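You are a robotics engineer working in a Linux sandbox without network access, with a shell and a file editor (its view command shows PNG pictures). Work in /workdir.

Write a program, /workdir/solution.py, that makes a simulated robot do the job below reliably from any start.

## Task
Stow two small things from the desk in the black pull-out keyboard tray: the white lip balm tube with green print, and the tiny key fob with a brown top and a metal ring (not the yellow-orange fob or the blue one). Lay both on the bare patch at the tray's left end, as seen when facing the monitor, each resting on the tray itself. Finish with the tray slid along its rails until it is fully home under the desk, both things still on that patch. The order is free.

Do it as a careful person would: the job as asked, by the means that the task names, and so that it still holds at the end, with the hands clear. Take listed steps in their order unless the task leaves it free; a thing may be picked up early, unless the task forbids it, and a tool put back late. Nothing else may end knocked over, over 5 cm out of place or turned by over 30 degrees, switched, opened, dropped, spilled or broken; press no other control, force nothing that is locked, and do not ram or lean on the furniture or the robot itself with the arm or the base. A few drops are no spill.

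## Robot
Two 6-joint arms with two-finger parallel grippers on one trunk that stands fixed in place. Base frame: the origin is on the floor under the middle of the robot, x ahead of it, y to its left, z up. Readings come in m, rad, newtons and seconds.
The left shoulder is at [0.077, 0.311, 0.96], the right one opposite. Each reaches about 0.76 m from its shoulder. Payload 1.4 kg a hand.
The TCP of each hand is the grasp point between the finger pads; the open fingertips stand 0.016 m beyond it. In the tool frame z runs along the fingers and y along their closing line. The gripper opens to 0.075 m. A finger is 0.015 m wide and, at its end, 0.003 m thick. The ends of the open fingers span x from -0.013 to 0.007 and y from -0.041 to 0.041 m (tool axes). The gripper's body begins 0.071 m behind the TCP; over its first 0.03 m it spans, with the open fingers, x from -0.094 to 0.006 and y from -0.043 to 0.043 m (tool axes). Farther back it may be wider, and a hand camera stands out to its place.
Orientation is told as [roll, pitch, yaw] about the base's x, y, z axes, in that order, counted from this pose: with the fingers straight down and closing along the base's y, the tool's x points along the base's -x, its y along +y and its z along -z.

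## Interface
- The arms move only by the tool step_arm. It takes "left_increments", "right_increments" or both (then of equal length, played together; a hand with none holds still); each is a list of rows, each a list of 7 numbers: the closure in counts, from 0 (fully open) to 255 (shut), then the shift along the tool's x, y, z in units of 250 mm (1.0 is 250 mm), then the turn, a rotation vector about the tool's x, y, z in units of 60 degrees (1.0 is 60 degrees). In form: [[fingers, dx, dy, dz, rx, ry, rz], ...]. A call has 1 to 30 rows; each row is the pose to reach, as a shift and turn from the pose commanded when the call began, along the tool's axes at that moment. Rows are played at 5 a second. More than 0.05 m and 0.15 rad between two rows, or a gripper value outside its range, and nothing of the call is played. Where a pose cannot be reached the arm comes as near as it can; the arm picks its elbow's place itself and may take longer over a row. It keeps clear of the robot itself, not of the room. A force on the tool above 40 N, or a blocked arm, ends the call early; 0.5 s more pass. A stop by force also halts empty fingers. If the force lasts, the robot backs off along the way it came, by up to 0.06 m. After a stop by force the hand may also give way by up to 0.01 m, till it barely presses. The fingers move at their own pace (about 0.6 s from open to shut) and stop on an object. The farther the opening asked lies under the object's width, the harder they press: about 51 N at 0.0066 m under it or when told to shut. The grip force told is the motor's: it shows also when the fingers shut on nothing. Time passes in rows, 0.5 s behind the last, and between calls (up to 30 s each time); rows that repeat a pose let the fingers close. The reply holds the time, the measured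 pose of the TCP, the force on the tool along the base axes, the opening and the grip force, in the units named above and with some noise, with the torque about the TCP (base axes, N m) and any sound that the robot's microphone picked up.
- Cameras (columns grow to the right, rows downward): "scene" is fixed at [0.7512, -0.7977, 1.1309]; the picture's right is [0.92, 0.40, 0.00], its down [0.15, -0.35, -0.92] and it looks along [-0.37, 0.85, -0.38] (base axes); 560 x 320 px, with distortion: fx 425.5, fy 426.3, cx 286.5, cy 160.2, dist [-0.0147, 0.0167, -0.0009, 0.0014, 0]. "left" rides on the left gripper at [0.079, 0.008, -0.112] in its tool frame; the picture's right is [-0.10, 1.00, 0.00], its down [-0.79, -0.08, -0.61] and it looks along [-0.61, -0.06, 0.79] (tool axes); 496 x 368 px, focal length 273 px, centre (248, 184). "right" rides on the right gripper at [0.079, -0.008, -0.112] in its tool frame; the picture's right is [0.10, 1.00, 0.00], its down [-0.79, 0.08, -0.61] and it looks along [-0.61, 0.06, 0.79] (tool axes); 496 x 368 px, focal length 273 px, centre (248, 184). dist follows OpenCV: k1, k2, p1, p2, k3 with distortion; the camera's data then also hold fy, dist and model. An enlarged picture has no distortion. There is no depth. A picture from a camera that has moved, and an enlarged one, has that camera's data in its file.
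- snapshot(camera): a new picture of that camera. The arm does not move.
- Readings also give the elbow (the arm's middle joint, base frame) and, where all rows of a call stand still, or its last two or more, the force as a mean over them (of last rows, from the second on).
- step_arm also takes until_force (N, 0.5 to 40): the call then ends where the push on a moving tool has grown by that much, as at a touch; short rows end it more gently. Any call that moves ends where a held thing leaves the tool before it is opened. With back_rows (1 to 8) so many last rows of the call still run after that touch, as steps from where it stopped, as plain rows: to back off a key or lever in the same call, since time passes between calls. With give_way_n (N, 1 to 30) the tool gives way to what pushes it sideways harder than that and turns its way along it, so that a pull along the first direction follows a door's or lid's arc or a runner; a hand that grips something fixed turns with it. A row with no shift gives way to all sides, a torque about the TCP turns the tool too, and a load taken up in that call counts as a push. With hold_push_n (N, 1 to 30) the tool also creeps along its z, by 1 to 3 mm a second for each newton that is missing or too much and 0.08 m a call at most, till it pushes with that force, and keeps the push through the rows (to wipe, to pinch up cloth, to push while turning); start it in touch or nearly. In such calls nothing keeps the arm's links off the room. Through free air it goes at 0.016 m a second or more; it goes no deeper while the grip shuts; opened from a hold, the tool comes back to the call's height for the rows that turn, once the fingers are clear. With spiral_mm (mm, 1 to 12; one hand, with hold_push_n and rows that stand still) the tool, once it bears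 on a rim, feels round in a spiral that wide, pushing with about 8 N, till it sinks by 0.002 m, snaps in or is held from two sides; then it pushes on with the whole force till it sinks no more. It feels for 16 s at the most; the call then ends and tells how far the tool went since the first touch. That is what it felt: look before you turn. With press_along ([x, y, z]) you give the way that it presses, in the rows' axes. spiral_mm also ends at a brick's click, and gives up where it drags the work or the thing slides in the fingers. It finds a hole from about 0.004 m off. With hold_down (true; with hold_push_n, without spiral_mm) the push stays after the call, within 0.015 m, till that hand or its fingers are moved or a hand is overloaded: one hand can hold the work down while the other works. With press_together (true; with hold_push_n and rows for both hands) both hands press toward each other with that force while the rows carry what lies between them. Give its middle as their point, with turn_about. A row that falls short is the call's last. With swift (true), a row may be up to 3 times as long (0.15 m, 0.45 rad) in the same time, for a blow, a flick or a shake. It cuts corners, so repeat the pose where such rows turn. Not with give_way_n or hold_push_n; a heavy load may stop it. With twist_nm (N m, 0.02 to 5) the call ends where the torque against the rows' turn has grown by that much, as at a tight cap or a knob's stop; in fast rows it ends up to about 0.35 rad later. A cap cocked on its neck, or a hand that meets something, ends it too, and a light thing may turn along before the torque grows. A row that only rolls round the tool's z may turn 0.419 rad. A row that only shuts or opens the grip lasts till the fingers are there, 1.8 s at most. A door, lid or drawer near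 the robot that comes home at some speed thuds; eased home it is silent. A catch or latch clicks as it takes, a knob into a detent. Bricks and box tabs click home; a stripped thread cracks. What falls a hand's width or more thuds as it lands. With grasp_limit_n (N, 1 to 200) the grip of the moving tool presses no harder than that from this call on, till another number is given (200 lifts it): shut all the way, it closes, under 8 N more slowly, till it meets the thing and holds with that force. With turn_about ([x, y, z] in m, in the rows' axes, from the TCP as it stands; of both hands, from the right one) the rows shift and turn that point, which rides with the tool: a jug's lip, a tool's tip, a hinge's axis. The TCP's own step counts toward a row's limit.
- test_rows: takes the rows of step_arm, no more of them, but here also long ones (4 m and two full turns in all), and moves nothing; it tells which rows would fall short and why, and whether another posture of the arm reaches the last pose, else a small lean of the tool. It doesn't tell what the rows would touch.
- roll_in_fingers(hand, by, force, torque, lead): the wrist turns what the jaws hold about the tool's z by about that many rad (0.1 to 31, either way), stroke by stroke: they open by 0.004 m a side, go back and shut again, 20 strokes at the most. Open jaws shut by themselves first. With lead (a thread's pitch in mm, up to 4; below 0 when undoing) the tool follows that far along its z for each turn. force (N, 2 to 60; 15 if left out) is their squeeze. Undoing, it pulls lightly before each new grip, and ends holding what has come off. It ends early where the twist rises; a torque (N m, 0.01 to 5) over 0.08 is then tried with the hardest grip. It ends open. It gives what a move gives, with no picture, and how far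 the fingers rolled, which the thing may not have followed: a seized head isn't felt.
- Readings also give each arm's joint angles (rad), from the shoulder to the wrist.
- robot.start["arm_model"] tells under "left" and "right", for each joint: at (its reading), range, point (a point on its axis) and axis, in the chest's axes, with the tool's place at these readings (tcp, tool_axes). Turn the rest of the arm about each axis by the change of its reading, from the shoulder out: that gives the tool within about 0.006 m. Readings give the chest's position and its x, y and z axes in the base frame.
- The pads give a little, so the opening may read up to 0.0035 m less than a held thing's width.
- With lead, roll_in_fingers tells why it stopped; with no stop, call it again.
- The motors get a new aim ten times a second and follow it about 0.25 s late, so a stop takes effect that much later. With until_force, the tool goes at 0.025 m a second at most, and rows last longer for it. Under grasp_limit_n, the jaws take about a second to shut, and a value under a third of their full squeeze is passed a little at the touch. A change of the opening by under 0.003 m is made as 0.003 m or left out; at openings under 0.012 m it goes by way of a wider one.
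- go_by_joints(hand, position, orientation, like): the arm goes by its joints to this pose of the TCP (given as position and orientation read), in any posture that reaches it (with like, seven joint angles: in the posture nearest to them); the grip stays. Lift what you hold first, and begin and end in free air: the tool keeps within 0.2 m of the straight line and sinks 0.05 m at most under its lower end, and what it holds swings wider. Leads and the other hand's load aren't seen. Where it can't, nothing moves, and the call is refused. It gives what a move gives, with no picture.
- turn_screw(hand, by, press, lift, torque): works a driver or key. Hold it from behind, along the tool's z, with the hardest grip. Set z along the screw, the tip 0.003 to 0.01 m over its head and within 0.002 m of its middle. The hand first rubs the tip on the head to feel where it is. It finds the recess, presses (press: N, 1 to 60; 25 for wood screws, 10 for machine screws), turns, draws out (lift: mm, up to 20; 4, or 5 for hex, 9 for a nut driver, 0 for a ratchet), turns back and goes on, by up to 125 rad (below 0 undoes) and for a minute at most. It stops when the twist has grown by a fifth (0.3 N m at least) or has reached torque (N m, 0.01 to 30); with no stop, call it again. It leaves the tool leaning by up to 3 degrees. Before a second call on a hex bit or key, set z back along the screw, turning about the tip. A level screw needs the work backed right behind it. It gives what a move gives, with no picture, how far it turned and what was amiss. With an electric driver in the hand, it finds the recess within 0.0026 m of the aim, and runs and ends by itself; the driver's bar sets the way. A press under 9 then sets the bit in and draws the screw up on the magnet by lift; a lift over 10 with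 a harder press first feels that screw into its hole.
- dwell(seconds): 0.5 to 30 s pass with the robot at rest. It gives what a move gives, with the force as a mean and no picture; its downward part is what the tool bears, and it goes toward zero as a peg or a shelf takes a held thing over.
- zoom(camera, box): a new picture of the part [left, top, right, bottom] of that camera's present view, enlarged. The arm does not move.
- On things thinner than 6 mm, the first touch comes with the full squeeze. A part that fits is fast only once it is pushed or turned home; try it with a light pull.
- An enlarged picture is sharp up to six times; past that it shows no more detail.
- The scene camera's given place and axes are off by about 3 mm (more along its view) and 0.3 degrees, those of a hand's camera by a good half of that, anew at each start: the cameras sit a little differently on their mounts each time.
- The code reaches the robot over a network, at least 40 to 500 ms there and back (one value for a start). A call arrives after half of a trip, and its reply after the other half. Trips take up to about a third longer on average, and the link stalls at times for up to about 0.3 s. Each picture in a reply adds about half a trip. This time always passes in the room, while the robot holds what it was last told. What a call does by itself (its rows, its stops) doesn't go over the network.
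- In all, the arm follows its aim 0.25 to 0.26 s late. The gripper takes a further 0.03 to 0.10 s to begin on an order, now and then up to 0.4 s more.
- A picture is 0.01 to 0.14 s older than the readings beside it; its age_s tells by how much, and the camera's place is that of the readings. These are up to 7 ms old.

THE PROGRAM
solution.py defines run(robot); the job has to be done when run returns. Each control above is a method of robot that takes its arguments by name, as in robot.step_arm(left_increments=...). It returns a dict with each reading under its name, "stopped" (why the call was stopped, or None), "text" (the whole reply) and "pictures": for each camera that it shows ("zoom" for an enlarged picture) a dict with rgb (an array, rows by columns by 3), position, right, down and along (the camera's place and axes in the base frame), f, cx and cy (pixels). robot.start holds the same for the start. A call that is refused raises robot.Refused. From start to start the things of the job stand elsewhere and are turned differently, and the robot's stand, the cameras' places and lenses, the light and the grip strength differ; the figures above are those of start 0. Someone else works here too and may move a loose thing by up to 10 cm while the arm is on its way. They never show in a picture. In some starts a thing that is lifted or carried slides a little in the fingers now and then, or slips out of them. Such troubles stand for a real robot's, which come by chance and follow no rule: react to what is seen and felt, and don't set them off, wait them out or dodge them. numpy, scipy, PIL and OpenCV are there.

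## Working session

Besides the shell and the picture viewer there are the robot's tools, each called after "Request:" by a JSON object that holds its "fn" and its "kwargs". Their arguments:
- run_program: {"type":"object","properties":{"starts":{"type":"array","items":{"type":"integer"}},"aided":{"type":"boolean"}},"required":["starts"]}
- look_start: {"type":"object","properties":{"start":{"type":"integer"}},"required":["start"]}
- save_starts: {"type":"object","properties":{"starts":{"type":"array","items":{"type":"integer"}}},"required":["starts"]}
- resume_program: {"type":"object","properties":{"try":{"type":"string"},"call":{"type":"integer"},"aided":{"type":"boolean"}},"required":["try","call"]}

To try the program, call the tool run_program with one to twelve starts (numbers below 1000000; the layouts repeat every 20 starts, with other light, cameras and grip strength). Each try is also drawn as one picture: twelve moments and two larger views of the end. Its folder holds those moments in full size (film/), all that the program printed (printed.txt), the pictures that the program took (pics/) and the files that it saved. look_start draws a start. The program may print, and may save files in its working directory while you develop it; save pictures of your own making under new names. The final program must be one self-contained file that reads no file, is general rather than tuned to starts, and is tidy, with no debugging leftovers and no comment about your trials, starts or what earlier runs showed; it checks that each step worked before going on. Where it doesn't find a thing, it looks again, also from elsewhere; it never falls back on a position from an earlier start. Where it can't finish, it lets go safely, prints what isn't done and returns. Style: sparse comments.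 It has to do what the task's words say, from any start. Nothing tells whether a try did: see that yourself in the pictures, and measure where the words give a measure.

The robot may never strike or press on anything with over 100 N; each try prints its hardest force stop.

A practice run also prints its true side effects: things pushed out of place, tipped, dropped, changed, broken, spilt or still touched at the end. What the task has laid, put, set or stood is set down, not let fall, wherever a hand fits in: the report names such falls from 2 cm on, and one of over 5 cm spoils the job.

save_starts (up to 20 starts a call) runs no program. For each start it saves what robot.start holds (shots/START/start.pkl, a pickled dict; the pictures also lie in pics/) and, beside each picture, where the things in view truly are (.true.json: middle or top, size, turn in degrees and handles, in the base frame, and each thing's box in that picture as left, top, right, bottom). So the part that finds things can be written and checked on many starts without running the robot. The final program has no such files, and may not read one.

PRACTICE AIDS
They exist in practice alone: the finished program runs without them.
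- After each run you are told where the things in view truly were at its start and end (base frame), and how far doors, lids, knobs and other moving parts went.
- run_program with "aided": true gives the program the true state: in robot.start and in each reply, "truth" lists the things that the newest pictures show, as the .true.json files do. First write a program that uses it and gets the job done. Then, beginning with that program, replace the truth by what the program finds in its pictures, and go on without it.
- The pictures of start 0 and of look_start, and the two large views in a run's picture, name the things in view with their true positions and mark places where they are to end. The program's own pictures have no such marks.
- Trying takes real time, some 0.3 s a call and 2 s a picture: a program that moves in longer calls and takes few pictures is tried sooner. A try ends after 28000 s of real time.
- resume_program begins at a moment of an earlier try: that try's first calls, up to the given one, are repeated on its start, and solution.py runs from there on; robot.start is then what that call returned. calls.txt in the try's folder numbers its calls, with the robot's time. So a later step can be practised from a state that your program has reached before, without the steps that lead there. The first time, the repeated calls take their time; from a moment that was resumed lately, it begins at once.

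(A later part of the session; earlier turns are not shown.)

Request:
{"fn": "run_program", "kwargs": {"starts": [0,1,2,3,4,9], "aided": true}}

```text
start 0: the program ran to its end; ended at 319 s after 238 calls; force stops 0; side effects: lip balm was dropped, not set down; lip balm was let fall 7 cm into its place; picture: runs/014_start0/film.png
truly, at the start (base frame, m): lip balm middle [0.467, 0.099, 0.715], turned -45.0 degrees; keyboard tray top [0.487, -0.119, 0.568], turned -45.0 degrees; brown key fob middle [0.345, 0.227, 0.712], turned 57.0 degrees; keyboard tray middle [0.714, -0.284, 0.558], slid to 0.24 (shut 0.0, open 0.24); microphone boom wing knob middle [0.494, 0.462, 0.979], turned to 0.0 degrees (shut 0.0, open 90.0); microphone boom swivel middle [0.514, 0.441, 0.977], turned to -0.0 degrees (shut 0.0, open 60.0); microphone boom middle [0.542, 0.457, 1.003], turned to -0.0 degrees (shut 0.0, open 35.0); lip balm cap middle [0.448, 0.079, 0.715], turned -45.0 degrees; brown key fob's button middle [0.342, 0.243, 0.72], slid to -0.0 (shut 0.0, open 0.004); microphone stand middle [0.536, 0.456, 0.834], turned -45.0 degrees; left ctrl key middle [0.497, -0.217, 0.593], slid to -0.0 (shut 0.0, open 0.004); left clamp knob middle [0.513, 0.021, 0.637], turned to 0.0 degrees (shut 0.0, open 90.0); left shift key middle [0.517, -0.211, 0.594], slid to -0.0 (shut 0.0, open 0.004); caps lock key middle [0.527, -0.194, 0.595], slid to -0.0 (shut 0.0, open 0.004); Tab key middle [0.539, -0.179, 0.597], slid to -0.0 (shut 0.0, open 0.004); system key middle [0.514, -0.234, 0.593], slid to -0.0 (shut 0.0, open 0.004)
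truly, at the end (base frame, m): lip balm middle [0.608, 0.03, 0.576], turned 111.0 degrees; keyboard tray top [0.656, 0.051, 0.568], turned -45.0 degrees; brown key fob middle [0.655, 0.051, 0.573], turned 82.0 degrees; keyboard tray middle [0.883, -0.114, 0.558], slid to 0.0 (shut 0.0, open 0.24); left clamp knob middle [0.513, 0.021, 0.637], turned to 0.0 degrees (shut 0.0, open 90.0); lip balm cap middle [0.583, 0.02, 0.576], turned 111.0 degrees; left ctrl key middle [0.666, -0.048, 0.593], slid to -0.0 (shut 0.0, open 0.004); system key middle [0.683, -0.064, 0.593], slid to -0.0 (shut 0.0, open 0.004); left Alt key middle [0.7, -0.081, 0.593], slid to -0.0 (shut 0.0, open 0.004); left shift key middle [0.687, -0.041, 0.594], slid to -0.0 (shut 0.0, open 0.004); Z key middle [0.708, -0.063, 0.594], slid to -0.0 (shut 0.0, open 0.004); X key middle [0.722, -0.076, 0.594], slid to -0.0 (shut 0.0, open 0.004); C key middle [0.735, -0.09, 0.594], slid to -0.0 (shut 0.0, open 0.004); space key middle [0.75, -0.132, 0.593], slid to -0.0 (shut 0.0, open 0.004); caps lock key middle [0.697, -0.024, 0.595], slid to -0.0 (shut 0.0, open 0.004); A key middle [0.715, -0.043, 0.595], slid to -0.0 (shut 0.0, open 0.004)
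truly, parts that move: keyboard tray slides from 0 (shut) to 240 (open) mm: 240 at the start, -0 to 240 on the way, 0 at the end; microphone boom wing knob turns from 0 (shut) to 90 (open) degrees: 0 at the start, 0 to 0 on the way, 0 at the end; microphone boom swivel turns from 0 (shut) to 60 (open) degrees: -0 at the start, -0 to -0 on the way, -0 at the end; microphone boom turns from 0 (shut) to 35 (open) degrees: -0 at the start, -0 to -0 on the way, -0 at the end; brown key fob's button slides from 0 (shut) to 4 (open) mm: -0 at the start, -0 to -0 on the way, -0 at the end; left ctrl key slides from 0 (shut) to 4 (open) mm: -0 at the start, -0 to -0 on the way, -0 at the end; left clamp knob turns from 0 (shut) to 90 (open) degrees: 0 at the start, 0 to 0 on the way, 0 at the end; left shift key slides from 0 (shut) to 4 (open) mm: -0 at the start, -0 to -0 on the way, -0 at the end
   !! dev drop at [-0.0312 -0.0433  0.6697]
[31 t52.8] carry([-0.0287 -0.0399  0.576 ](90,12,20)) -> False
   !! dev drop at [-0.0454 -0.0498  0.6189]
[109 t145.3] carry([-0.026  -0.0388  0.576 ](90,12,20)) -> False
   !! 135 ['stopped in row 5 (left hand): the held thing left the tool; the commanded pose is now the measured
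[135 t172.8] carry([-0.0261 -0.039   0.576 ](90,12,20)) -> False
Done: the key fob and the lip balm lie on the patch, and the tray is home.
true origin in final frame [-0.0002  0.0106  0.568 ]

start 1: the program ran to its end; ended at 269 s after 195 calls; force stops 0; side effects: none; picture: runs/014_start1/film.png
truly, at the start (base frame, m): lip balm middle [0.467, 0.169, 0.715], turned -45.0 degrees; keyboard tray top [0.487, -0.048, 0.568], turned -45.0 degrees; brown key fob middle [0.418, 0.339, 0.712], turned -71.0 degrees; keyboard tray middle [0.714, -0.213, 0.558], slid to 0.24 (shut 0.0, open 0.24); lip balm cap middle [0.448, 0.15, 0.715], turned -45.0 degrees; brown key fob's button middle [0.432, 0.331, 0.72], slid to -0.0 (shut 0.0, open 0.004); white remote's on button middle [0.609, 0.248, 0.723], slid to -0.0 (shut 0.0, open 0.001); left clamp knob middle [0.513, 0.091, 0.637], turned to 0.0 degrees (shut 0.0, open 90.0); white remote control middle [0.659, 0.232, 0.715], turned 72.0 degrees; left ctrl key middle [0.497, -0.146, 0.593], slid to -0.0 (shut 0.0, open 0.004); left shift key middle [0.517, -0.14, 0.594], slid to -0.0 (shut 0.0, open 0.004); caps lock key middle [0.527, -0.123, 0.595], slid to -0.0 (shut 0.0, open 0.004); microphone boom middle [0.542, 0.527, 1.003], turned to -0.0 degrees (shut 0.0, open 35.0); system key middle [0.514, -0.163, 0.593], slid to -0.0 (shut 0.0, open 0.004); Tab key middle [0.539, -0.108, 0.597], slid to -0.0 (shut 0.0, open 0.004); tick key middle [0.549, -0.091, 0.598], slid to -0.0 (shut 0.0, open 0.004)
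truly, at the end (base frame, m): lip balm middle [0.612, 0.123, 0.576], turned 142.0 degrees; keyboard tray top [0.656, 0.122, 0.568], turned -45.0 degrees; brown key fob middle [0.645, 0.091, 0.573], turned -153.0 degrees; keyboard tray middle [0.883, -0.044, 0.558], slid to -0.0 (shut 0.0, open 0.24); left clamp knob middle [0.513, 0.091, 0.637], turned to 0.0 degrees (shut 0.0, open 90.0); lip balm cap middle [0.595, 0.102, 0.576], turned 142.0 degrees; left ctrl key middle [0.666, 0.023, 0.593], slid to -0.0 (shut 0.0, open 0.004); system key middle [0.683, 0.006, 0.593], slid to -0.0 (shut 0.0, open 0.004); brown key fob's button middle [0.639, 0.076, 0.581], slid to -0.0 (shut 0.0, open 0.004); left Alt key middle [0.7, -0.011, 0.593], slid to -0.0 (shut 0.0, open 0.004); left shift key middle [0.687, 0.03, 0.594], slid to -0.0 (shut 0.0, open 0.004); Z key middle [0.708, 0.008, 0.594], slid to -0.0 (shut 0.0, open 0.004); caps lock key middle [0.697, 0.046, 0.595], slid to -0.0 (shut 0.0, open 0.004); X key middle [0.722, -0.006, 0.594], slid to -0.0 (shut 0.0, open 0.004); A key middle [0.715, 0.028, 0.595], slid to -0.0 (shut 0.0, open 0.004); C key middle [0.735, -0.019, 0.594], slid to -0.0 (shut 0.0, open 0.004)
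truly, parts that move: keyboard tray slides from 0 (shut) to 240 (open) mm: 240 at the start, -0 to 240 on the way, -0 at the end; brown key fob's button slides from 0 (shut) to 4 (open) mm: -0 at the start, -0 to -0 on the way, -0 at the end; white remote's on button slides from 0 (shut) to 1 (open) mm: -0 at the start, -0 to -0 on the way, -0 at the end; left clamp knob turns from 0 (shut) to 90 (open) degrees: 0 at the start, 0 to 0 on the way, 0 at the end; left ctrl key slides from 0 (shut) to 4 (open) mm: -0 at the start, -0 to -0 on the way, -0 at the end; left shift key slides from 0 (shut) to 4 (open) mm: -0 at the start, -0 to -0 on the way, -0 at the end; caps lock key slides from 0 (shut) to 4 (open) mm: -0 at the start, -0 to -0 on the way, -0 at the end; microphone boom turns from 0 (shut) to 35 (open) degrees: -0 at the start, -0 to -0 on the way, -0 at the end
   !! dev drop at [-0.1413  0.1302  0.7815]
[27 t38.6] travel([-0.015  0.108  0.772](91,12,12), (-0.39, -0.02, 0.108, 0.3, 0.7669999999999999, 0.796999999
[27 t38.6] carry([-0.0271 -0.0383  0.576 ](90,12,8)) -> False
   !! dev drop at [-0.1685  0.1263  0.7649]
[91 t122.5] carry([-0.0277 -0.0398  0.576 ](100,12,12)) -> False
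   !! 189 ['heard: thud']
Done: the key fob and the lip balm lie on the patch, and the tray is home.
true origin in final frame [0.0012 0.0072 0.568 ]

start 2: the program ran to its end; ended at 266 s after 156 calls; force stops 0; side effects: lip balm was dropped, not set down; lip balm was let fall 16 cm into its place; picture: runs/014_start2/film.png
truly, at the start (base frame, m): lip balm middle [0.361, 0.134, 0.715], turned -45.0 degrees; keyboard tray top [0.381, -0.083, 0.568], turned -45.0 degrees; brown key fob middle [0.424, 0.23, 0.712], turned 76.0 degrees; keyboard tray middle [0.608, -0.249, 0.558], slid to 0.24 (shut 0.0, open 0.24); lip balm cap middle [0.342, 0.115, 0.715], turned -45.0 degrees; brown key fob's button middle [0.417, 0.244, 0.72], slid to -0.0 (shut 0.0, open 0.004); microphone boom swivel middle [0.408, 0.477, 0.977], turned to -0.0 degrees (shut 0.0, open 60.0); microphone boom wing knob middle [0.388, 0.497, 0.979], turned to 0.0 degrees (shut 0.0, open 90.0); white remote's on button middle [0.503, 0.213, 0.723], slid to -0.0 (shut 0.0, open 0.001); microphone boom middle [0.435, 0.492, 1.003], turned to -0.0 degrees (shut 0.0, open 35.0); white remote control middle [0.553, 0.197, 0.715], turned 72.0 degrees; left clamp knob middle [0.407, 0.056, 0.637], turned to 0.0 degrees (shut 0.0, open 90.0); left ctrl key middle [0.391, -0.182, 0.593], slid to -0.0 (shut 0.0, open 0.004); caps lock key middle [0.421, -0.158, 0.595], slid to -0.0 (shut 0.0, open 0.004); left shift key middle [0.411, -0.175, 0.594], slid to -0.0 (shut 0.0, open 0.004); Tab key middle [0.433, -0.143, 0.597], slid to -0.0 (shut 0.0, open 0.004)
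truly, at the end (base frame, m): lip balm middle [0.526, 0.107, 0.576], turned -178.0 degrees; brown key fob middle [0.528, 0.042, 0.573], turned 45.0 degrees; keyboard tray middle [0.777, -0.079, 0.558], slid to -0.0 (shut 0.0, open 0.24); space key middle [0.644, -0.096, 0.593], slid to -0.0 (shut 0.0, open 0.004); right Alt key middle [0.694, -0.147, 0.593], slid to -0.0 (shut 0.0, open 0.004); left Alt key middle [0.594, -0.046, 0.593], slid to -0.0 (shut 0.0, open 0.004); Fn key middle [0.711, -0.164, 0.593], slid to -0.0 (shut 0.0, open 0.004); N key middle [0.669, -0.095, 0.594], slid to -0.0 (shut 0.0, open 0.004); B key middle [0.656, -0.081, 0.594], slid to -0.0 (shut 0.0, open 0.004); M key middle [0.682, -0.108, 0.594], slid to -0.0 (shut 0.0, open 0.004); V key middle [0.642, -0.068, 0.594], slid to -0.0 (shut 0.0, open 0.004); system key middle [0.577, -0.029, 0.593], slid to -0.0 (shut 0.0, open 0.004); comma key middle [0.696, -0.122, 0.594], slid to -0.0 (shut 0.0, open 0.004); menu key middle [0.727, -0.181, 0.593], slid to -0.0 (shut 0.0, open 0.004); C key middle [0.629, -0.054, 0.594], slid to -0.0 (shut 0.0, open 0.004); full stop key middle [0.709, -0.135, 0.594], slid to -0.0 (shut 0.0, open 0.004)
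truly, parts that move: keyboard tray slides from 0 (shut) to 240 (open) mm: 240 at the start, -0 to 240 on the way, -0 at the end; brown key fob's button slides from 0 (shut) to 4 (open) mm: -0 at the start, -0 to -0 on the way, -0 at the end; microphone boom swivel turns from 0 (shut) to 60 (open) degrees: -0 at the start, -0 to -0 on the way, -0 at the end; microphone boom wing knob turns from 0 (shut) to 90 (open) degrees: 0 at the start, 0 to 0 on the way, 0 at the end; white remote's on button slides from 0 (shut) to 1 (open) mm: -0 at the start, -0 to -0 on the way, -0 at the end; microphone boom turns from 0 (shut) to 35 (open) degrees: -0 at the start, -0 to -0 on the way, -0 at the end; left clamp knob turns from 0 (shut) to 90 (open) degrees: 0 at the start, 0 to 0 on the way, 0 at the end; left ctrl key slides from 0 (shut) to 4 (open) mm: -0 at the start, -0 to -0 on the way, -0 at the end
   !! dev drop at [-0.0201  0.0544  0.7747]
[29 t52.4] carry([-0.026  -0.0377  0.576 ](90,12,-0)) -> False
[88 t133.1] hover(lip balm, S(-0.0407 0.0655 -91 lv0.5730 sc0.94 su1.00)) -> None
[88 t133.1] pick(lip balm) -> None
[93 t143.7] hover(lip balm, S(-0.0476 0.0532 -91 lv0.5752 sc0.94 su1.00)) -> None
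[93 t143.7] pick(lip balm) -> None
   !! 151 ['heard: thud']
Done: the key fob and the lip balm lie on the patch, and the tray is home.
true origin in final frame [0.0009 0.0067 0.568 ]

start 3: the program ran to its end; ended at 234 s after 154 calls; force stops 0; side effects: lip balm on the floor; lip balm/cap on the floor; lip balm was dropped, not set down; picture: runs/014_start3/film.png
truly, at the start (base frame, m): lip balm middle [0.467, 0.17, 0.715], turned -45.0 degrees; keyboard tray top [0.487, -0.048, 0.568], turned -45.0 degrees; brown key fob middle [0.42, 0.337, 0.712], turned -5.0 degrees; keyboard tray middle [0.714, -0.213, 0.558], slid to 0.24 (shut 0.0, open 0.24); microphone boom wing knob middle [0.494, 0.532, 0.979], turned to 0.0 degrees (shut 0.0, open 90.0); microphone boom swivel middle [0.514, 0.512, 0.977], turned to -0.0 degrees (shut 0.0, open 60.0); microphone boom middle [0.541, 0.528, 1.003], turned to -0.0 degrees (shut 0.0, open 35.0); lip balm cap middle [0.448, 0.15, 0.715], turned -45.0 degrees; microphone stand middle [0.536, 0.527, 0.834], turned -45.0 degrees; left ctrl key middle [0.497, -0.146, 0.593], slid to -0.0 (shut 0.0, open 0.004); left shift key middle [0.517, -0.14, 0.594], slid to -0.0 (shut 0.0, open 0.004); left clamp knob middle [0.513, 0.091, 0.637], turned to 0.0 degrees (shut 0.0, open 90.0); caps lock key middle [0.527, -0.123, 0.595], slid to -0.0 (shut 0.0, open 0.004); system key middle [0.514, -0.163, 0.593], slid to -0.0 (shut 0.0, open 0.004); Tab key middle [0.539, -0.108, 0.597], slid to -0.0 (shut 0.0, open 0.004); tick key middle [0.549, -0.091, 0.598], slid to -0.0 (shut 0.0, open 0.004)
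truly, at the end (base frame, m): lip balm middle [0.198, 0.285, 0.008], turned -126.0 degrees; keyboard tray top [0.487, -0.048, 0.568], turned -45.0 degrees; brown key fob middle [0.466, -0.064, 0.573], turned -156.0 degrees; keyboard tray middle [0.714, -0.213, 0.558], slid to 0.24 (shut 0.0, open 0.24); white remote's on button middle [0.609, 0.248, 0.723], slid to -0.0 (shut 0.0, open 0.001); white remote's cooler button middle [0.623, 0.234, 0.723], slid to -0.0 (shut 0.0, open 0.001); white remote's warmer button middle [0.628, 0.251, 0.723], slid to -0.0 (shut 0.0, open 0.001); white remote's mode button middle [0.643, 0.237, 0.723], slid to -0.0 (shut 0.0, open 0.001); white remote control middle [0.659, 0.232, 0.715], turned 72.0 degrees; left clamp knob middle [0.513, 0.091, 0.637], turned to 0.0 degrees (shut 0.0, open 90.0); microphone boom swivel middle [0.514, 0.512, 0.977], turned to -0.0 degrees (shut 0.0, open 60.0); microphone stand middle [0.536, 0.527, 0.834], turned -45.0 degrees; left speaker grille middle [0.732, 0.394, 0.849], turned -44.0 degrees; microphone boom wing knob middle [0.494, 0.532, 0.979], turned to 0.0 degrees (shut 0.0, open 90.0); microphone boom middle [0.541, 0.528, 1.003], turned to -0.0 degrees (shut 0.0, open 35.0); left speaker middle [0.793, 0.457, 0.836], turned -44.0 degrees
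truly, parts that move: keyboard tray slides from 0 (shut) to 240 (open) mm: 240 at the start, 240 to 240 on the way, 240 at the end; microphone boom wing knob turns from 0 (shut) to 90 (open) degrees: 0 at the start, 0 to 0 on the way, 0 at the end; microphone boom swivel turns from 0 (shut) to 60 (open) degrees: -0 at the start, -0 to -0 on the way, -0 at the end; microphone boom turns from 0 (shut) to 35 (open) degrees: -0 at the start, -0 to -0 on the way, -0 at the end; left ctrl key slides from 0 (shut) to 4 (open) mm: -0 at the start, -0 to -0 on the way, -0 at the end; left shift key slides from 0 (shut) to 4 (open) mm: -0 at the start, -0 to -0 on the way, -0 at the end; left clamp knob turns from 0 (shut) to 90 (open) degrees: 0 at the start, 0 to 0 on the way, 0 at the end; caps lock key slides from 0 (shut) to 4 (open) mm: -0 at the start, -0 to -0 on the way, -0 at the end
   !! dev drop at [-0.1696  0.1302  0.7347]
[28 t44.5] carry([-0.027  -0.0372  0.576 ](90,12,8)) -> False
   !! dev drop at [-0.0311 -0.0376  0.7681]
   !! 118 ['heard: thud, thud']
[118 t175.4] carry([-0.0298 -0.04    0.576 ](100,12,28)) -> False
Not done (the lip balm wasn't found): the lip balm isn't stowed, the tray isn't home.
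true origin in final frame [0.0043 0.0011 0.568 ]

start 4: the program ran to its end; ended at 476 s after 286 calls; force stops 0; side effects: none; picture: runs/014_start4/film.png
truly, at the start (base frame, m): lip balm middle [0.396, 0.099, 0.715], turned -45.0 degrees; keyboard tray top [0.416, -0.119, 0.568], turned -45.0 degrees; brown key fob middle [0.411, 0.245, 0.712], turned -58.0 degrees; keyboard tray middle [0.643, -0.284, 0.558], slid to 0.24 (shut 0.0, open 0.24); lip balm cap middle [0.378, 0.079, 0.715], turned -45.0 degrees; brown key fob's button middle [0.426, 0.24, 0.72], slid to -0.0 (shut 0.0, open 0.004); white remote's on button middle [0.538, 0.177, 0.723], slid to -0.0 (shut 0.0, open 0.001); white remote's cooler button middle [0.552, 0.163, 0.723], slid to -0.0 (shut 0.0, open 0.001); white remote's warmer button middle [0.558, 0.18, 0.723], slid to -0.0 (shut 0.0, open 0.001); left clamp knob middle [0.442, 0.021, 0.637], turned to 0.0 degrees (shut 0.0, open 90.0); white remote's mode button middle [0.572, 0.166, 0.723], slid to -0.0 (shut 0.0, open 0.001); white remote control middle [0.588, 0.161, 0.715], turned 72.0 degrees; left ctrl key middle [0.426, -0.217, 0.593], slid to -0.0 (shut 0.0, open 0.004); caps lock key middle [0.456, -0.194, 0.595], slid to -0.0 (shut 0.0, open 0.004); left shift key middle [0.446, -0.211, 0.594], slid to -0.0 (shut 0.0, open 0.004); Tab key middle [0.468, -0.179, 0.597], slid to -0.0 (shut 0.0, open 0.004)
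truly, at the end (base frame, m): lip balm middle [0.539, 0.054, 0.576], turned -42.0 degrees; brown key fob middle [0.632, 0.087, 0.573], turned -155.0 degrees; keyboard tray middle [0.813, -0.114, 0.558], slid to -0.0 (shut 0.0, open 0.24); left Alt key middle [0.629, -0.081, 0.593], slid to -0.0 (shut 0.0, open 0.004); system key middle [0.612, -0.064, 0.593], slid to -0.0 (shut 0.0, open 0.004); space key middle [0.679, -0.132, 0.593], slid to -0.0 (shut 0.0, open 0.004); left ctrl key middle [0.596, -0.048, 0.593], slid to -0.0 (shut 0.0, open 0.004); X key middle [0.651, -0.076, 0.594], slid to -0.0 (shut 0.0, open 0.004); C key middle [0.664, -0.09, 0.594], slid to -0.0 (shut 0.0, open 0.004); Z key middle [0.638, -0.063, 0.594], slid to -0.0 (shut 0.0, open 0.004); V key middle [0.678, -0.103, 0.594], slid to -0.0 (shut 0.0, open 0.004); B key middle [0.691, -0.117, 0.594], slid to -0.0 (shut 0.0, open 0.004); left shift key middle [0.616, -0.041, 0.594], slid to -0.0 (shut 0.0, open 0.004); N key middle [0.704, -0.13, 0.594], slid to -0.0 (shut 0.0, open 0.004); right Alt key middle [0.729, -0.183, 0.593], slid to -0.0 (shut 0.0, open 0.004); M key middle [0.718, -0.144, 0.594], slid to -0.0 (shut 0.0, open 0.004)
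truly, parts that move: keyboard tray slides from 0 (shut) to 240 (open) mm: 240 at the start, -0 to 240 on the way, -0 at the end; brown key fob's button slides from 0 (shut) to 4 (open) mm: -0 at the start, -0 to -0 on the way, -0 at the end; white remote's on button slides from 0 (shut) to 1 (open) mm: -0 at the start, -0 to -0 on the way, -0 at the end; white remote's cooler button slides from 0 (shut) to 1 (open) mm: -0 at the start, -0 to -0 on the way, -0 at the end; white remote's warmer button slides from 0 (shut) to 1 (open) mm: -0 at the start, -0 to -0 on the way, -0 at the end; left clamp knob turns from 0 (shut) to 90 (open) degrees: 0 at the start, 0 to 0 on the way, 0 at the end; white remote's mode button slides from 0 (shut) to 1 (open) mm: -0 at the start, -0 to -0 on the way, -0 at the end; left ctrl key slides from 0 (shut) to 4 (open) mm: -0 at the start, -0 to -0 on the way, -0 at the end
   !! dev drop at [-0.1676  0.1281  0.7339]
[26 t45.1] carry([-0.0271 -0.0396  0.576 ](90,12,8)) -> False
   !! dev drop at [-0.1748  0.1293  0.7736]
[124 t195.2] carry([-0.0299 -0.0402  0.576 ](100,12,28)) -> False
[211 t326.2] undisturbed() -> False
Done: the key fob and the lip balm lie on the patch, and the tray is home.
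true origin in final frame [ 0.0092 -0.0044  0.568 ]

start 9: the program ran to its end; ended at 313 s after 234 calls; force stops 0; side effects: lip balm was dropped, not set down; lip balm was let fall 16 cm into its place; picture: runs/014_start9/film.png
truly, at the start (base frame, m): lip balm middle [0.432, 0.205, 0.715], turned -45.0 degrees; keyboard tray top [0.451, -0.012, 0.568], turned -45.0 degrees; brown key fob middle [0.391, 0.272, 0.712], turned -61.0 degrees; keyboard tray middle [0.678, -0.178, 0.558], slid to 0.24 (shut 0.0, open 0.24); brown key fob's button middle [0.406, 0.267, 0.72], slid to -0.0 (shut 0.0, open 0.004); lip balm cap middle [0.413, 0.186, 0.715], turned -45.0 degrees; microphone boom swivel middle [0.479, 0.548, 0.977], turned to -0.0 degrees (shut 0.0, open 60.0); microphone boom wing knob middle [0.458, 0.568, 0.979], turned to 0.0 degrees (shut 0.0, open 90.0); microphone boom middle [0.506, 0.563, 1.003], turned to -0.0 degrees (shut 0.0, open 35.0); left clamp knob middle [0.477, 0.127, 0.637], turned to 0.0 degrees (shut 0.0, open 90.0); left ctrl key middle [0.462, -0.111, 0.593], slid to -0.0 (shut 0.0, open 0.004); left shift key middle [0.482, -0.104, 0.594], slid to -0.0 (shut 0.0, open 0.004); caps lock key middle [0.492, -0.088, 0.595], slid to -0.0 (shut 0.0, open 0.004); white remote control middle [0.624, 0.267, 0.715], turned 72.0 degrees; system key middle [0.478, -0.128, 0.593], slid to -0.0 (shut 0.0, open 0.004); Tab key middle [0.504, -0.072, 0.597], slid to -0.0 (shut 0.0, open 0.004)
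truly, at the end (base frame, m): lip balm middle [0.569, 0.161, 0.576], turned 136.0 degrees; keyboard tray top [0.621, 0.157, 0.568], turned -45.0 degrees; brown key fob middle [0.602, 0.142, 0.573], turned -153.0 degrees; keyboard tray middle [0.848, -0.008, 0.558], slid to -0.0 (shut 0.0, open 0.24); left clamp knob middle [0.477, 0.127, 0.637], turned to 0.0 degrees (shut 0.0, open 90.0); left ctrl key middle [0.631, 0.059, 0.593], slid to -0.0 (shut 0.0, open 0.004); system key middle [0.648, 0.042, 0.593], slid to -0.0 (shut 0.0, open 0.004); left Alt key middle [0.664, 0.025, 0.593], slid to -0.0 (shut 0.0, open 0.004); lip balm cap middle [0.55, 0.141, 0.576], turned 136.0 degrees; left shift key middle [0.651, 0.065, 0.594], slid to -0.0 (shut 0.0, open 0.004); brown key fob's button middle [0.597, 0.127, 0.581], slid to -0.0 (shut 0.0, open 0.004); Z key middle [0.673, 0.043, 0.594], slid to -0.0 (shut 0.0, open 0.004); X key middle [0.686, 0.03, 0.594], slid to -0.0 (shut 0.0, open 0.004); caps lock key middle [0.661, 0.082, 0.595], slid to -0.0 (shut 0.0, open 0.004); C key middle [0.7, 0.016, 0.594], slid to -0.0 (shut 0.0, open 0.004); space key middle [0.715, -0.026, 0.593], slid to -0.0 (shut 0.0, open 0.004)
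truly, parts that move: keyboard tray slides from 0 (shut) to 240 (open) mm: 240 at the start, -0 to 240 on the way, -0 at the end; brown key fob's button slides from 0 (shut) to 4 (open) mm: -0 at the start, -0 to -0 on the way, -0 at the end; microphone boom swivel turns from 0 (shut) to 60 (open) degrees: -0 at the start, -0 to -0 on the way, -0 at the end; microphone boom wing knob turns from 0 (shut) to 90 (open) degrees: 0 at the start, 0 to 0 on the way, 0 at the end; microphone boom turns from 0 (shut) to 35 (open) degrees: -0 at the start, -0 to -0 on the way, -0 at the end; left clamp knob turns from 0 (shut) to 90 (open) degrees: 0 at the start, 0 to 0 on the way, 0 at the end; left ctrl key slides from 0 (shut) to 4 (open) mm: -0 at the start, -0 to -0 on the way, -0 at the end; left shift key slides from 0 (shut) to 4 (open) mm: -0 at the start, -0 to -0 on the way, -0 at the end
   !! dev drop at [-0.0608  0.1122  0.7828]
[29 t42.8] travel([-0.015  0.108  0.772](90,12,-0), (-0.39, -0.02, 0.108, 0.3, 0.7669999999999999, 0.796999999
[29 t42.8] carry([-0.02   -0.0332  0.576 ](90,12,-0)) -> False
   !! dev drop at [-0.0268  0.0102  0.7666]
[103 t137.7] carry([-0.026  -0.0379  0.576 ](90,12,-0)) -> False
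   !! 229 ['heard: thud']
Done: the key fob and the lip balm lie on the patch, and the tray is home.
true origin in final frame [ 0.0106 -0.0023  0.568 ]
```

```bash
cd /workdir; ls; ls dev; ls runs | tail -30; wc -l dev/p*.py dev/wrap.py; cat dev/build.sh
```

```text
__pycache__
dev
pics
runs
shots
solution.py
start0
v
base.py
build.sh
carryerr.py
e1.py
e2.py
e3.py
e4.py
evalfind.py
geo.py
lib.py
mont.py
monte.py
p0_head.py
p1_furniture.py
p2_things.py
p3_arm.py
p4_job.py
placeerr.py
plans.py
pushstat.py
raw.py
showbalm.py
showfob.py
sub.py
touch.py
wrap.py
011_start31
011_start36
011_start6
011_start7
011_start8
011_start9
012_start11
012_start12
012_start13
012_start15
012_start18
012_start31
012_start36
012_start8
013_start40
013_start41
013_start42
013_start43
013_start44
013_start45
013_start46
013_start47
013_start56
013_start76
014_start0
014_start1
014_start2
014_start3
014_start4
014_start9
  102 dev/p0_head.py
   68 dev/p1_furniture.py
  191 dev/p2_things.py
  312 dev/p3_arm.py
  417 dev/p4_job.py
   16 dev/placeerr.py
   33 dev/plans.py
   18 dev/pushstat.py
  120 dev/wrap.py
 1277 total
#!/bin/bash
cd /workdir/dev
if [ "$1" = final ]; then cat p0_head.py p1_furniture.py p2_things.py p3_arm.py p4_job.py > ../solution.py
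else cat p0_head.py p1_furniture.py p2_things.py p3_arm.py p4_job.py wrap.py > ../solution.py; fi
python -m py_compile ../solution.py && wc -l ../solution.py
```

```bash
cd /workdir; cat dev/p0_head.py dev/p1_furniture.py
```

```text
"""Stow the lip balm and the brown key fob in the keyboard tray, then slide the tray home.

All planning is done in the desk's frame, which is found in the pictures: x to the right as seen
facing the monitor, y toward the monitor, z up from the floor, the origin under the middle of the
bare patch of the pulled-out tray.
"""
from dataclasses import dataclass

import cv2
import numpy as np
from scipy.optimize import minimize
from scipy.spatial.transform import Rotation

# The furniture, in the desk's frame (m).
DESK_TOP, TRAY_TOP = 0.707, 0.568
HALFWAY = (DESK_TOP + TRAY_TOP) / 2
DESK_LEFT, DESK_FRONT = -0.43, 0.078
CLAMP_X, BOARD_LEFT = -0.081, 0.03
TRAY_LEFT, TRAY_FRONT, TRAY_TRAVEL = -0.058, -0.118, 0.24
KEYBOARD_LEFT = 0.06
PATCH = np.array([0.052, 0.09])

AHEAD, UP = np.array([0.0, 1.0, 0.0]), np.array([0.0, 0.0, 1.0])
FINGERS_DOWN = np.diag([-1.0, 1.0, -1.0])


class Trouble(Exception):
    pass


def turn(vector):
    return Rotation.from_rotvec(vector).as_matrix()


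def spin(angle):
    return turn(np.multiply.outer(angle, UP))


def rotvec(matrix):
    return Rotation.from_matrix(matrix).as_rotvec()


def wrap(angle, period=2 * np.pi):
    return (angle + period / 2) % period - period / 2


def tool(heading, pitch=0.0, roll=0.0):
    """Tool axes, from degrees. The camera trails the heading; pitch swings the tips ahead, roll to the right."""
    angles = np.stack(np.broadcast_arrays(heading, np.negative(pitch), np.negative(roll)), -1)
    return Rotation.from_euler("ZYX", angles, degrees=True).as_matrix() @ FINGERS_DOWN


def combinations(*values):
    return [a.ravel() for a in np.meshgrid(*values, indexing="ij")]


@dataclass
class Frame:
    origin: np.ndarray
    axes: np.ndarray

    def point(self, base_point):
        return (np.asarray(base_point) - self.origin) @ self.axes

    def shifted(self, x, y, angle=0.0):
        return Frame(self.origin + self.axes @ [x, y, 0.0], self.axes @ spin(angle))


BASE = Frame(np.zeros(3), np.eye(3))


class View:
    """A picture with its camera, in a given frame."""

    def __init__(self, picture, frame):
        self.rgb = picture["rgb"].astype(np.float32)
        self.position = frame.point(picture["position"])
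        self.axes = frame.axes.T @ np.array([picture[k] for k in ("right", "down", "along")]).T
        self.focal = np.array([picture["f"], picture.get("fy", picture["f"])])
        self.centre = np.array([picture["cx"], picture["cy"]]) - 0.5
        self.dist = picture.get("dist")

    def pixels(self, points):
        local = (points - self.position) @ self.axes
        x, y = (local[..., i] / np.maximum(local[..., 2], 1e-3) for i in (0, 1))
        if self.dist is not None:
            k1, k2, p1, p2, k3 = self.dist
            r = np.minimum(x * x + y * y, 2.0)
            gain = 1 + r * (k1 + r * (k2 + r * k3))
            x, y = (x * gain + 2 * p1 * x * y + p2 * (r + 2 * x * x),
                    y * gain + 2 * p2 * x * y + p1 * (r + 2 * y * y))
        return np.stack([x, y], -1) * self.focal + self.centre

    def on_level(self, pixel, z):
        ray = self.axes @ np.append((pixel - self.centre) / self.focal, 1.0)
        return self.position + ray * (z - self.position[2]) / min(ray[2], -1e-3)

    def sample(self, image, points, outside=0.0):
        at = np.clip(self.pixels(points), -1e4, 1e4).astype(np.float32)
        return cv2.remap(image, at[..., 0], at[..., 1], cv2.INTER_LINEAR, borderValue=(outside,) * 3)


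# ---------------------------------------------------------------- finding the furniture

# Patterns: (x0, x1, y0, y1, weight) boxes that are high or low in a colour measure.
DESK_PATTERN = [
    (DESK_LEFT + 0.04, CLAMP_X - 0.025, DESK_FRONT, DESK_FRONT + 0.018, 1.0),
    (DESK_LEFT + 0.04, CLAMP_X - 0.025, DESK_FRONT - 0.018, DESK_FRONT, -1.0),
    (CLAMP_X + 0.025, 0.2, DESK_FRONT, DESK_FRONT + 0.012, 0.5),
    (CLAMP_X + 0.025, 0.2, DESK_FRONT - 0.012, DESK_FRONT, -0.5),
    (CLAMP_X - 0.02, CLAMP_X + 0.02, DESK_FRONT + 0.004, DESK_FRONT + 0.05, -1.0),
    (CLAMP_X - 0.042, CLAMP_X - 0.022, DESK_FRONT + 0.004, DESK_FRONT + 0.05, 0.5),
    (CLAMP_X + 0.022, CLAMP_X + 0.042, DESK_FRONT + 0.004, DESK_FRONT + 0.05, 0.5),
]
CORNER_PATTERN = [
    (0.0, 0.012, 0.0, 0.08, 0.5), (-0.012, 0.0, 0.0, 0.08, -0.5),
    (0.0, 0.1, 0.0, 0.012, 0.5), (0.0, 0.1, -0.012, 0.0, -0.5),
]


def woodness(rgb):
    red, green, blue = np.moveaxis(rgb, -1, 0)
    warm = np.clip(((red - blue) / (red + 1) - 0.02) / 0.06, 0, 1)
    level = np.percentile(green[warm > 0.5], 85) if (warm > 0.5).any() else 255.0
    return (warm * np.clip((green / level - 0.35) / 0.45, 0, 1)).astype(np.float32)


def greyness(rgb):
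    """High on the blue-black tray, low on the red-brown floor."""
    red, _, blue = np.moveaxis(cv2.GaussianBlur(rgb, (0, 0), 1.0), -1, 0)
    return np.clip(((blue - red) / (blue + red + 10) + 0.25) / 0.25, 0, 1).astype(np.float32)


def match(view, image, pattern, z, around, angles, reach, cell):
    """Best score, shift and turn of a pattern that lies at height z."""
    boxes = np.round(np.array(pattern)[:, :4] / cell).astype(int)
    n = int(round(reach / cell))
    x0, y0 = boxes[:, 0].min(), boxes[:, 2].min()
    kernel = np.zeros((boxes[:, 3].max() - y0, boxes[:, 1].max() - x0), np.float32)
    for (a, b, c, d), box in zip(boxes, pattern):
        kernel[c - y0:d - y0, a - x0:b - x0] += box[4] / ((b - a) * (d - c))
    x, y = np.meshgrid(np.arange(kernel.shape[1] + 2 * n) + x0 - n, np.arange(kernel.shape[0] + 2 * n) + y0 - n)
    grid = np.stack([(x + 0.5) * cell, (y + 0.5) * cell, np.full(x.shape, z)], -1)
    best = (-np.inf, 0.0, 0.0, 0.0)
    for angle in angles:
        flat = view.sample(image, grid @ spin(angle).T + [*around, 0.0], 0.5)
        _, score, _, (i, j) = cv2.minMaxLoc(cv2.matchTemplate(flat, kernel, cv2.TM_CCORR))
        if score > best[0]:
            shift = spin(angle)[:2, :2] @ [(i - n) * cell, (j - n) * cell] + around
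            best = (score, *shift, angle)
    return best


def find_desk(picture):
    """The desk's frame, from its front edge and the tray's clamp on it, or None."""
    view = View(picture, BASE)
    wood = woodness(view.rgb)
    _, x, y, angle = match(view, wood, DESK_PATTERN, DESK_TOP, (0.45, 0.0), np.radians(np.arange(-170, -9, 2)), 0.36, 0.004)
    fine = angle + np.radians(np.arange(-3, 3.1, 0.25))
    score, x, y, angle = match(view, wood, DESK_PATTERN, DESK_TOP, (x, y), fine, 0.02, 0.001)
    return BASE.shifted(x, y, angle) if score > 1.1 else None


def find_tray(view):
    """How far the tray's front left corner lies from where it is expected, or None."""
    corner = (TRAY_LEFT + 0.003, TRAY_FRONT - 0.011)  # allowing for the edge's thickness and the hand's droop
    score, x, y, _ = match(view, greyness(view.rgb), CORNER_PATTERN, TRAY_TOP, corner, np.radians(np.arange(-10, 11)), 0.07, 0.001)
    return np.array([x, y]) - corner if score > 0.6 else None
```

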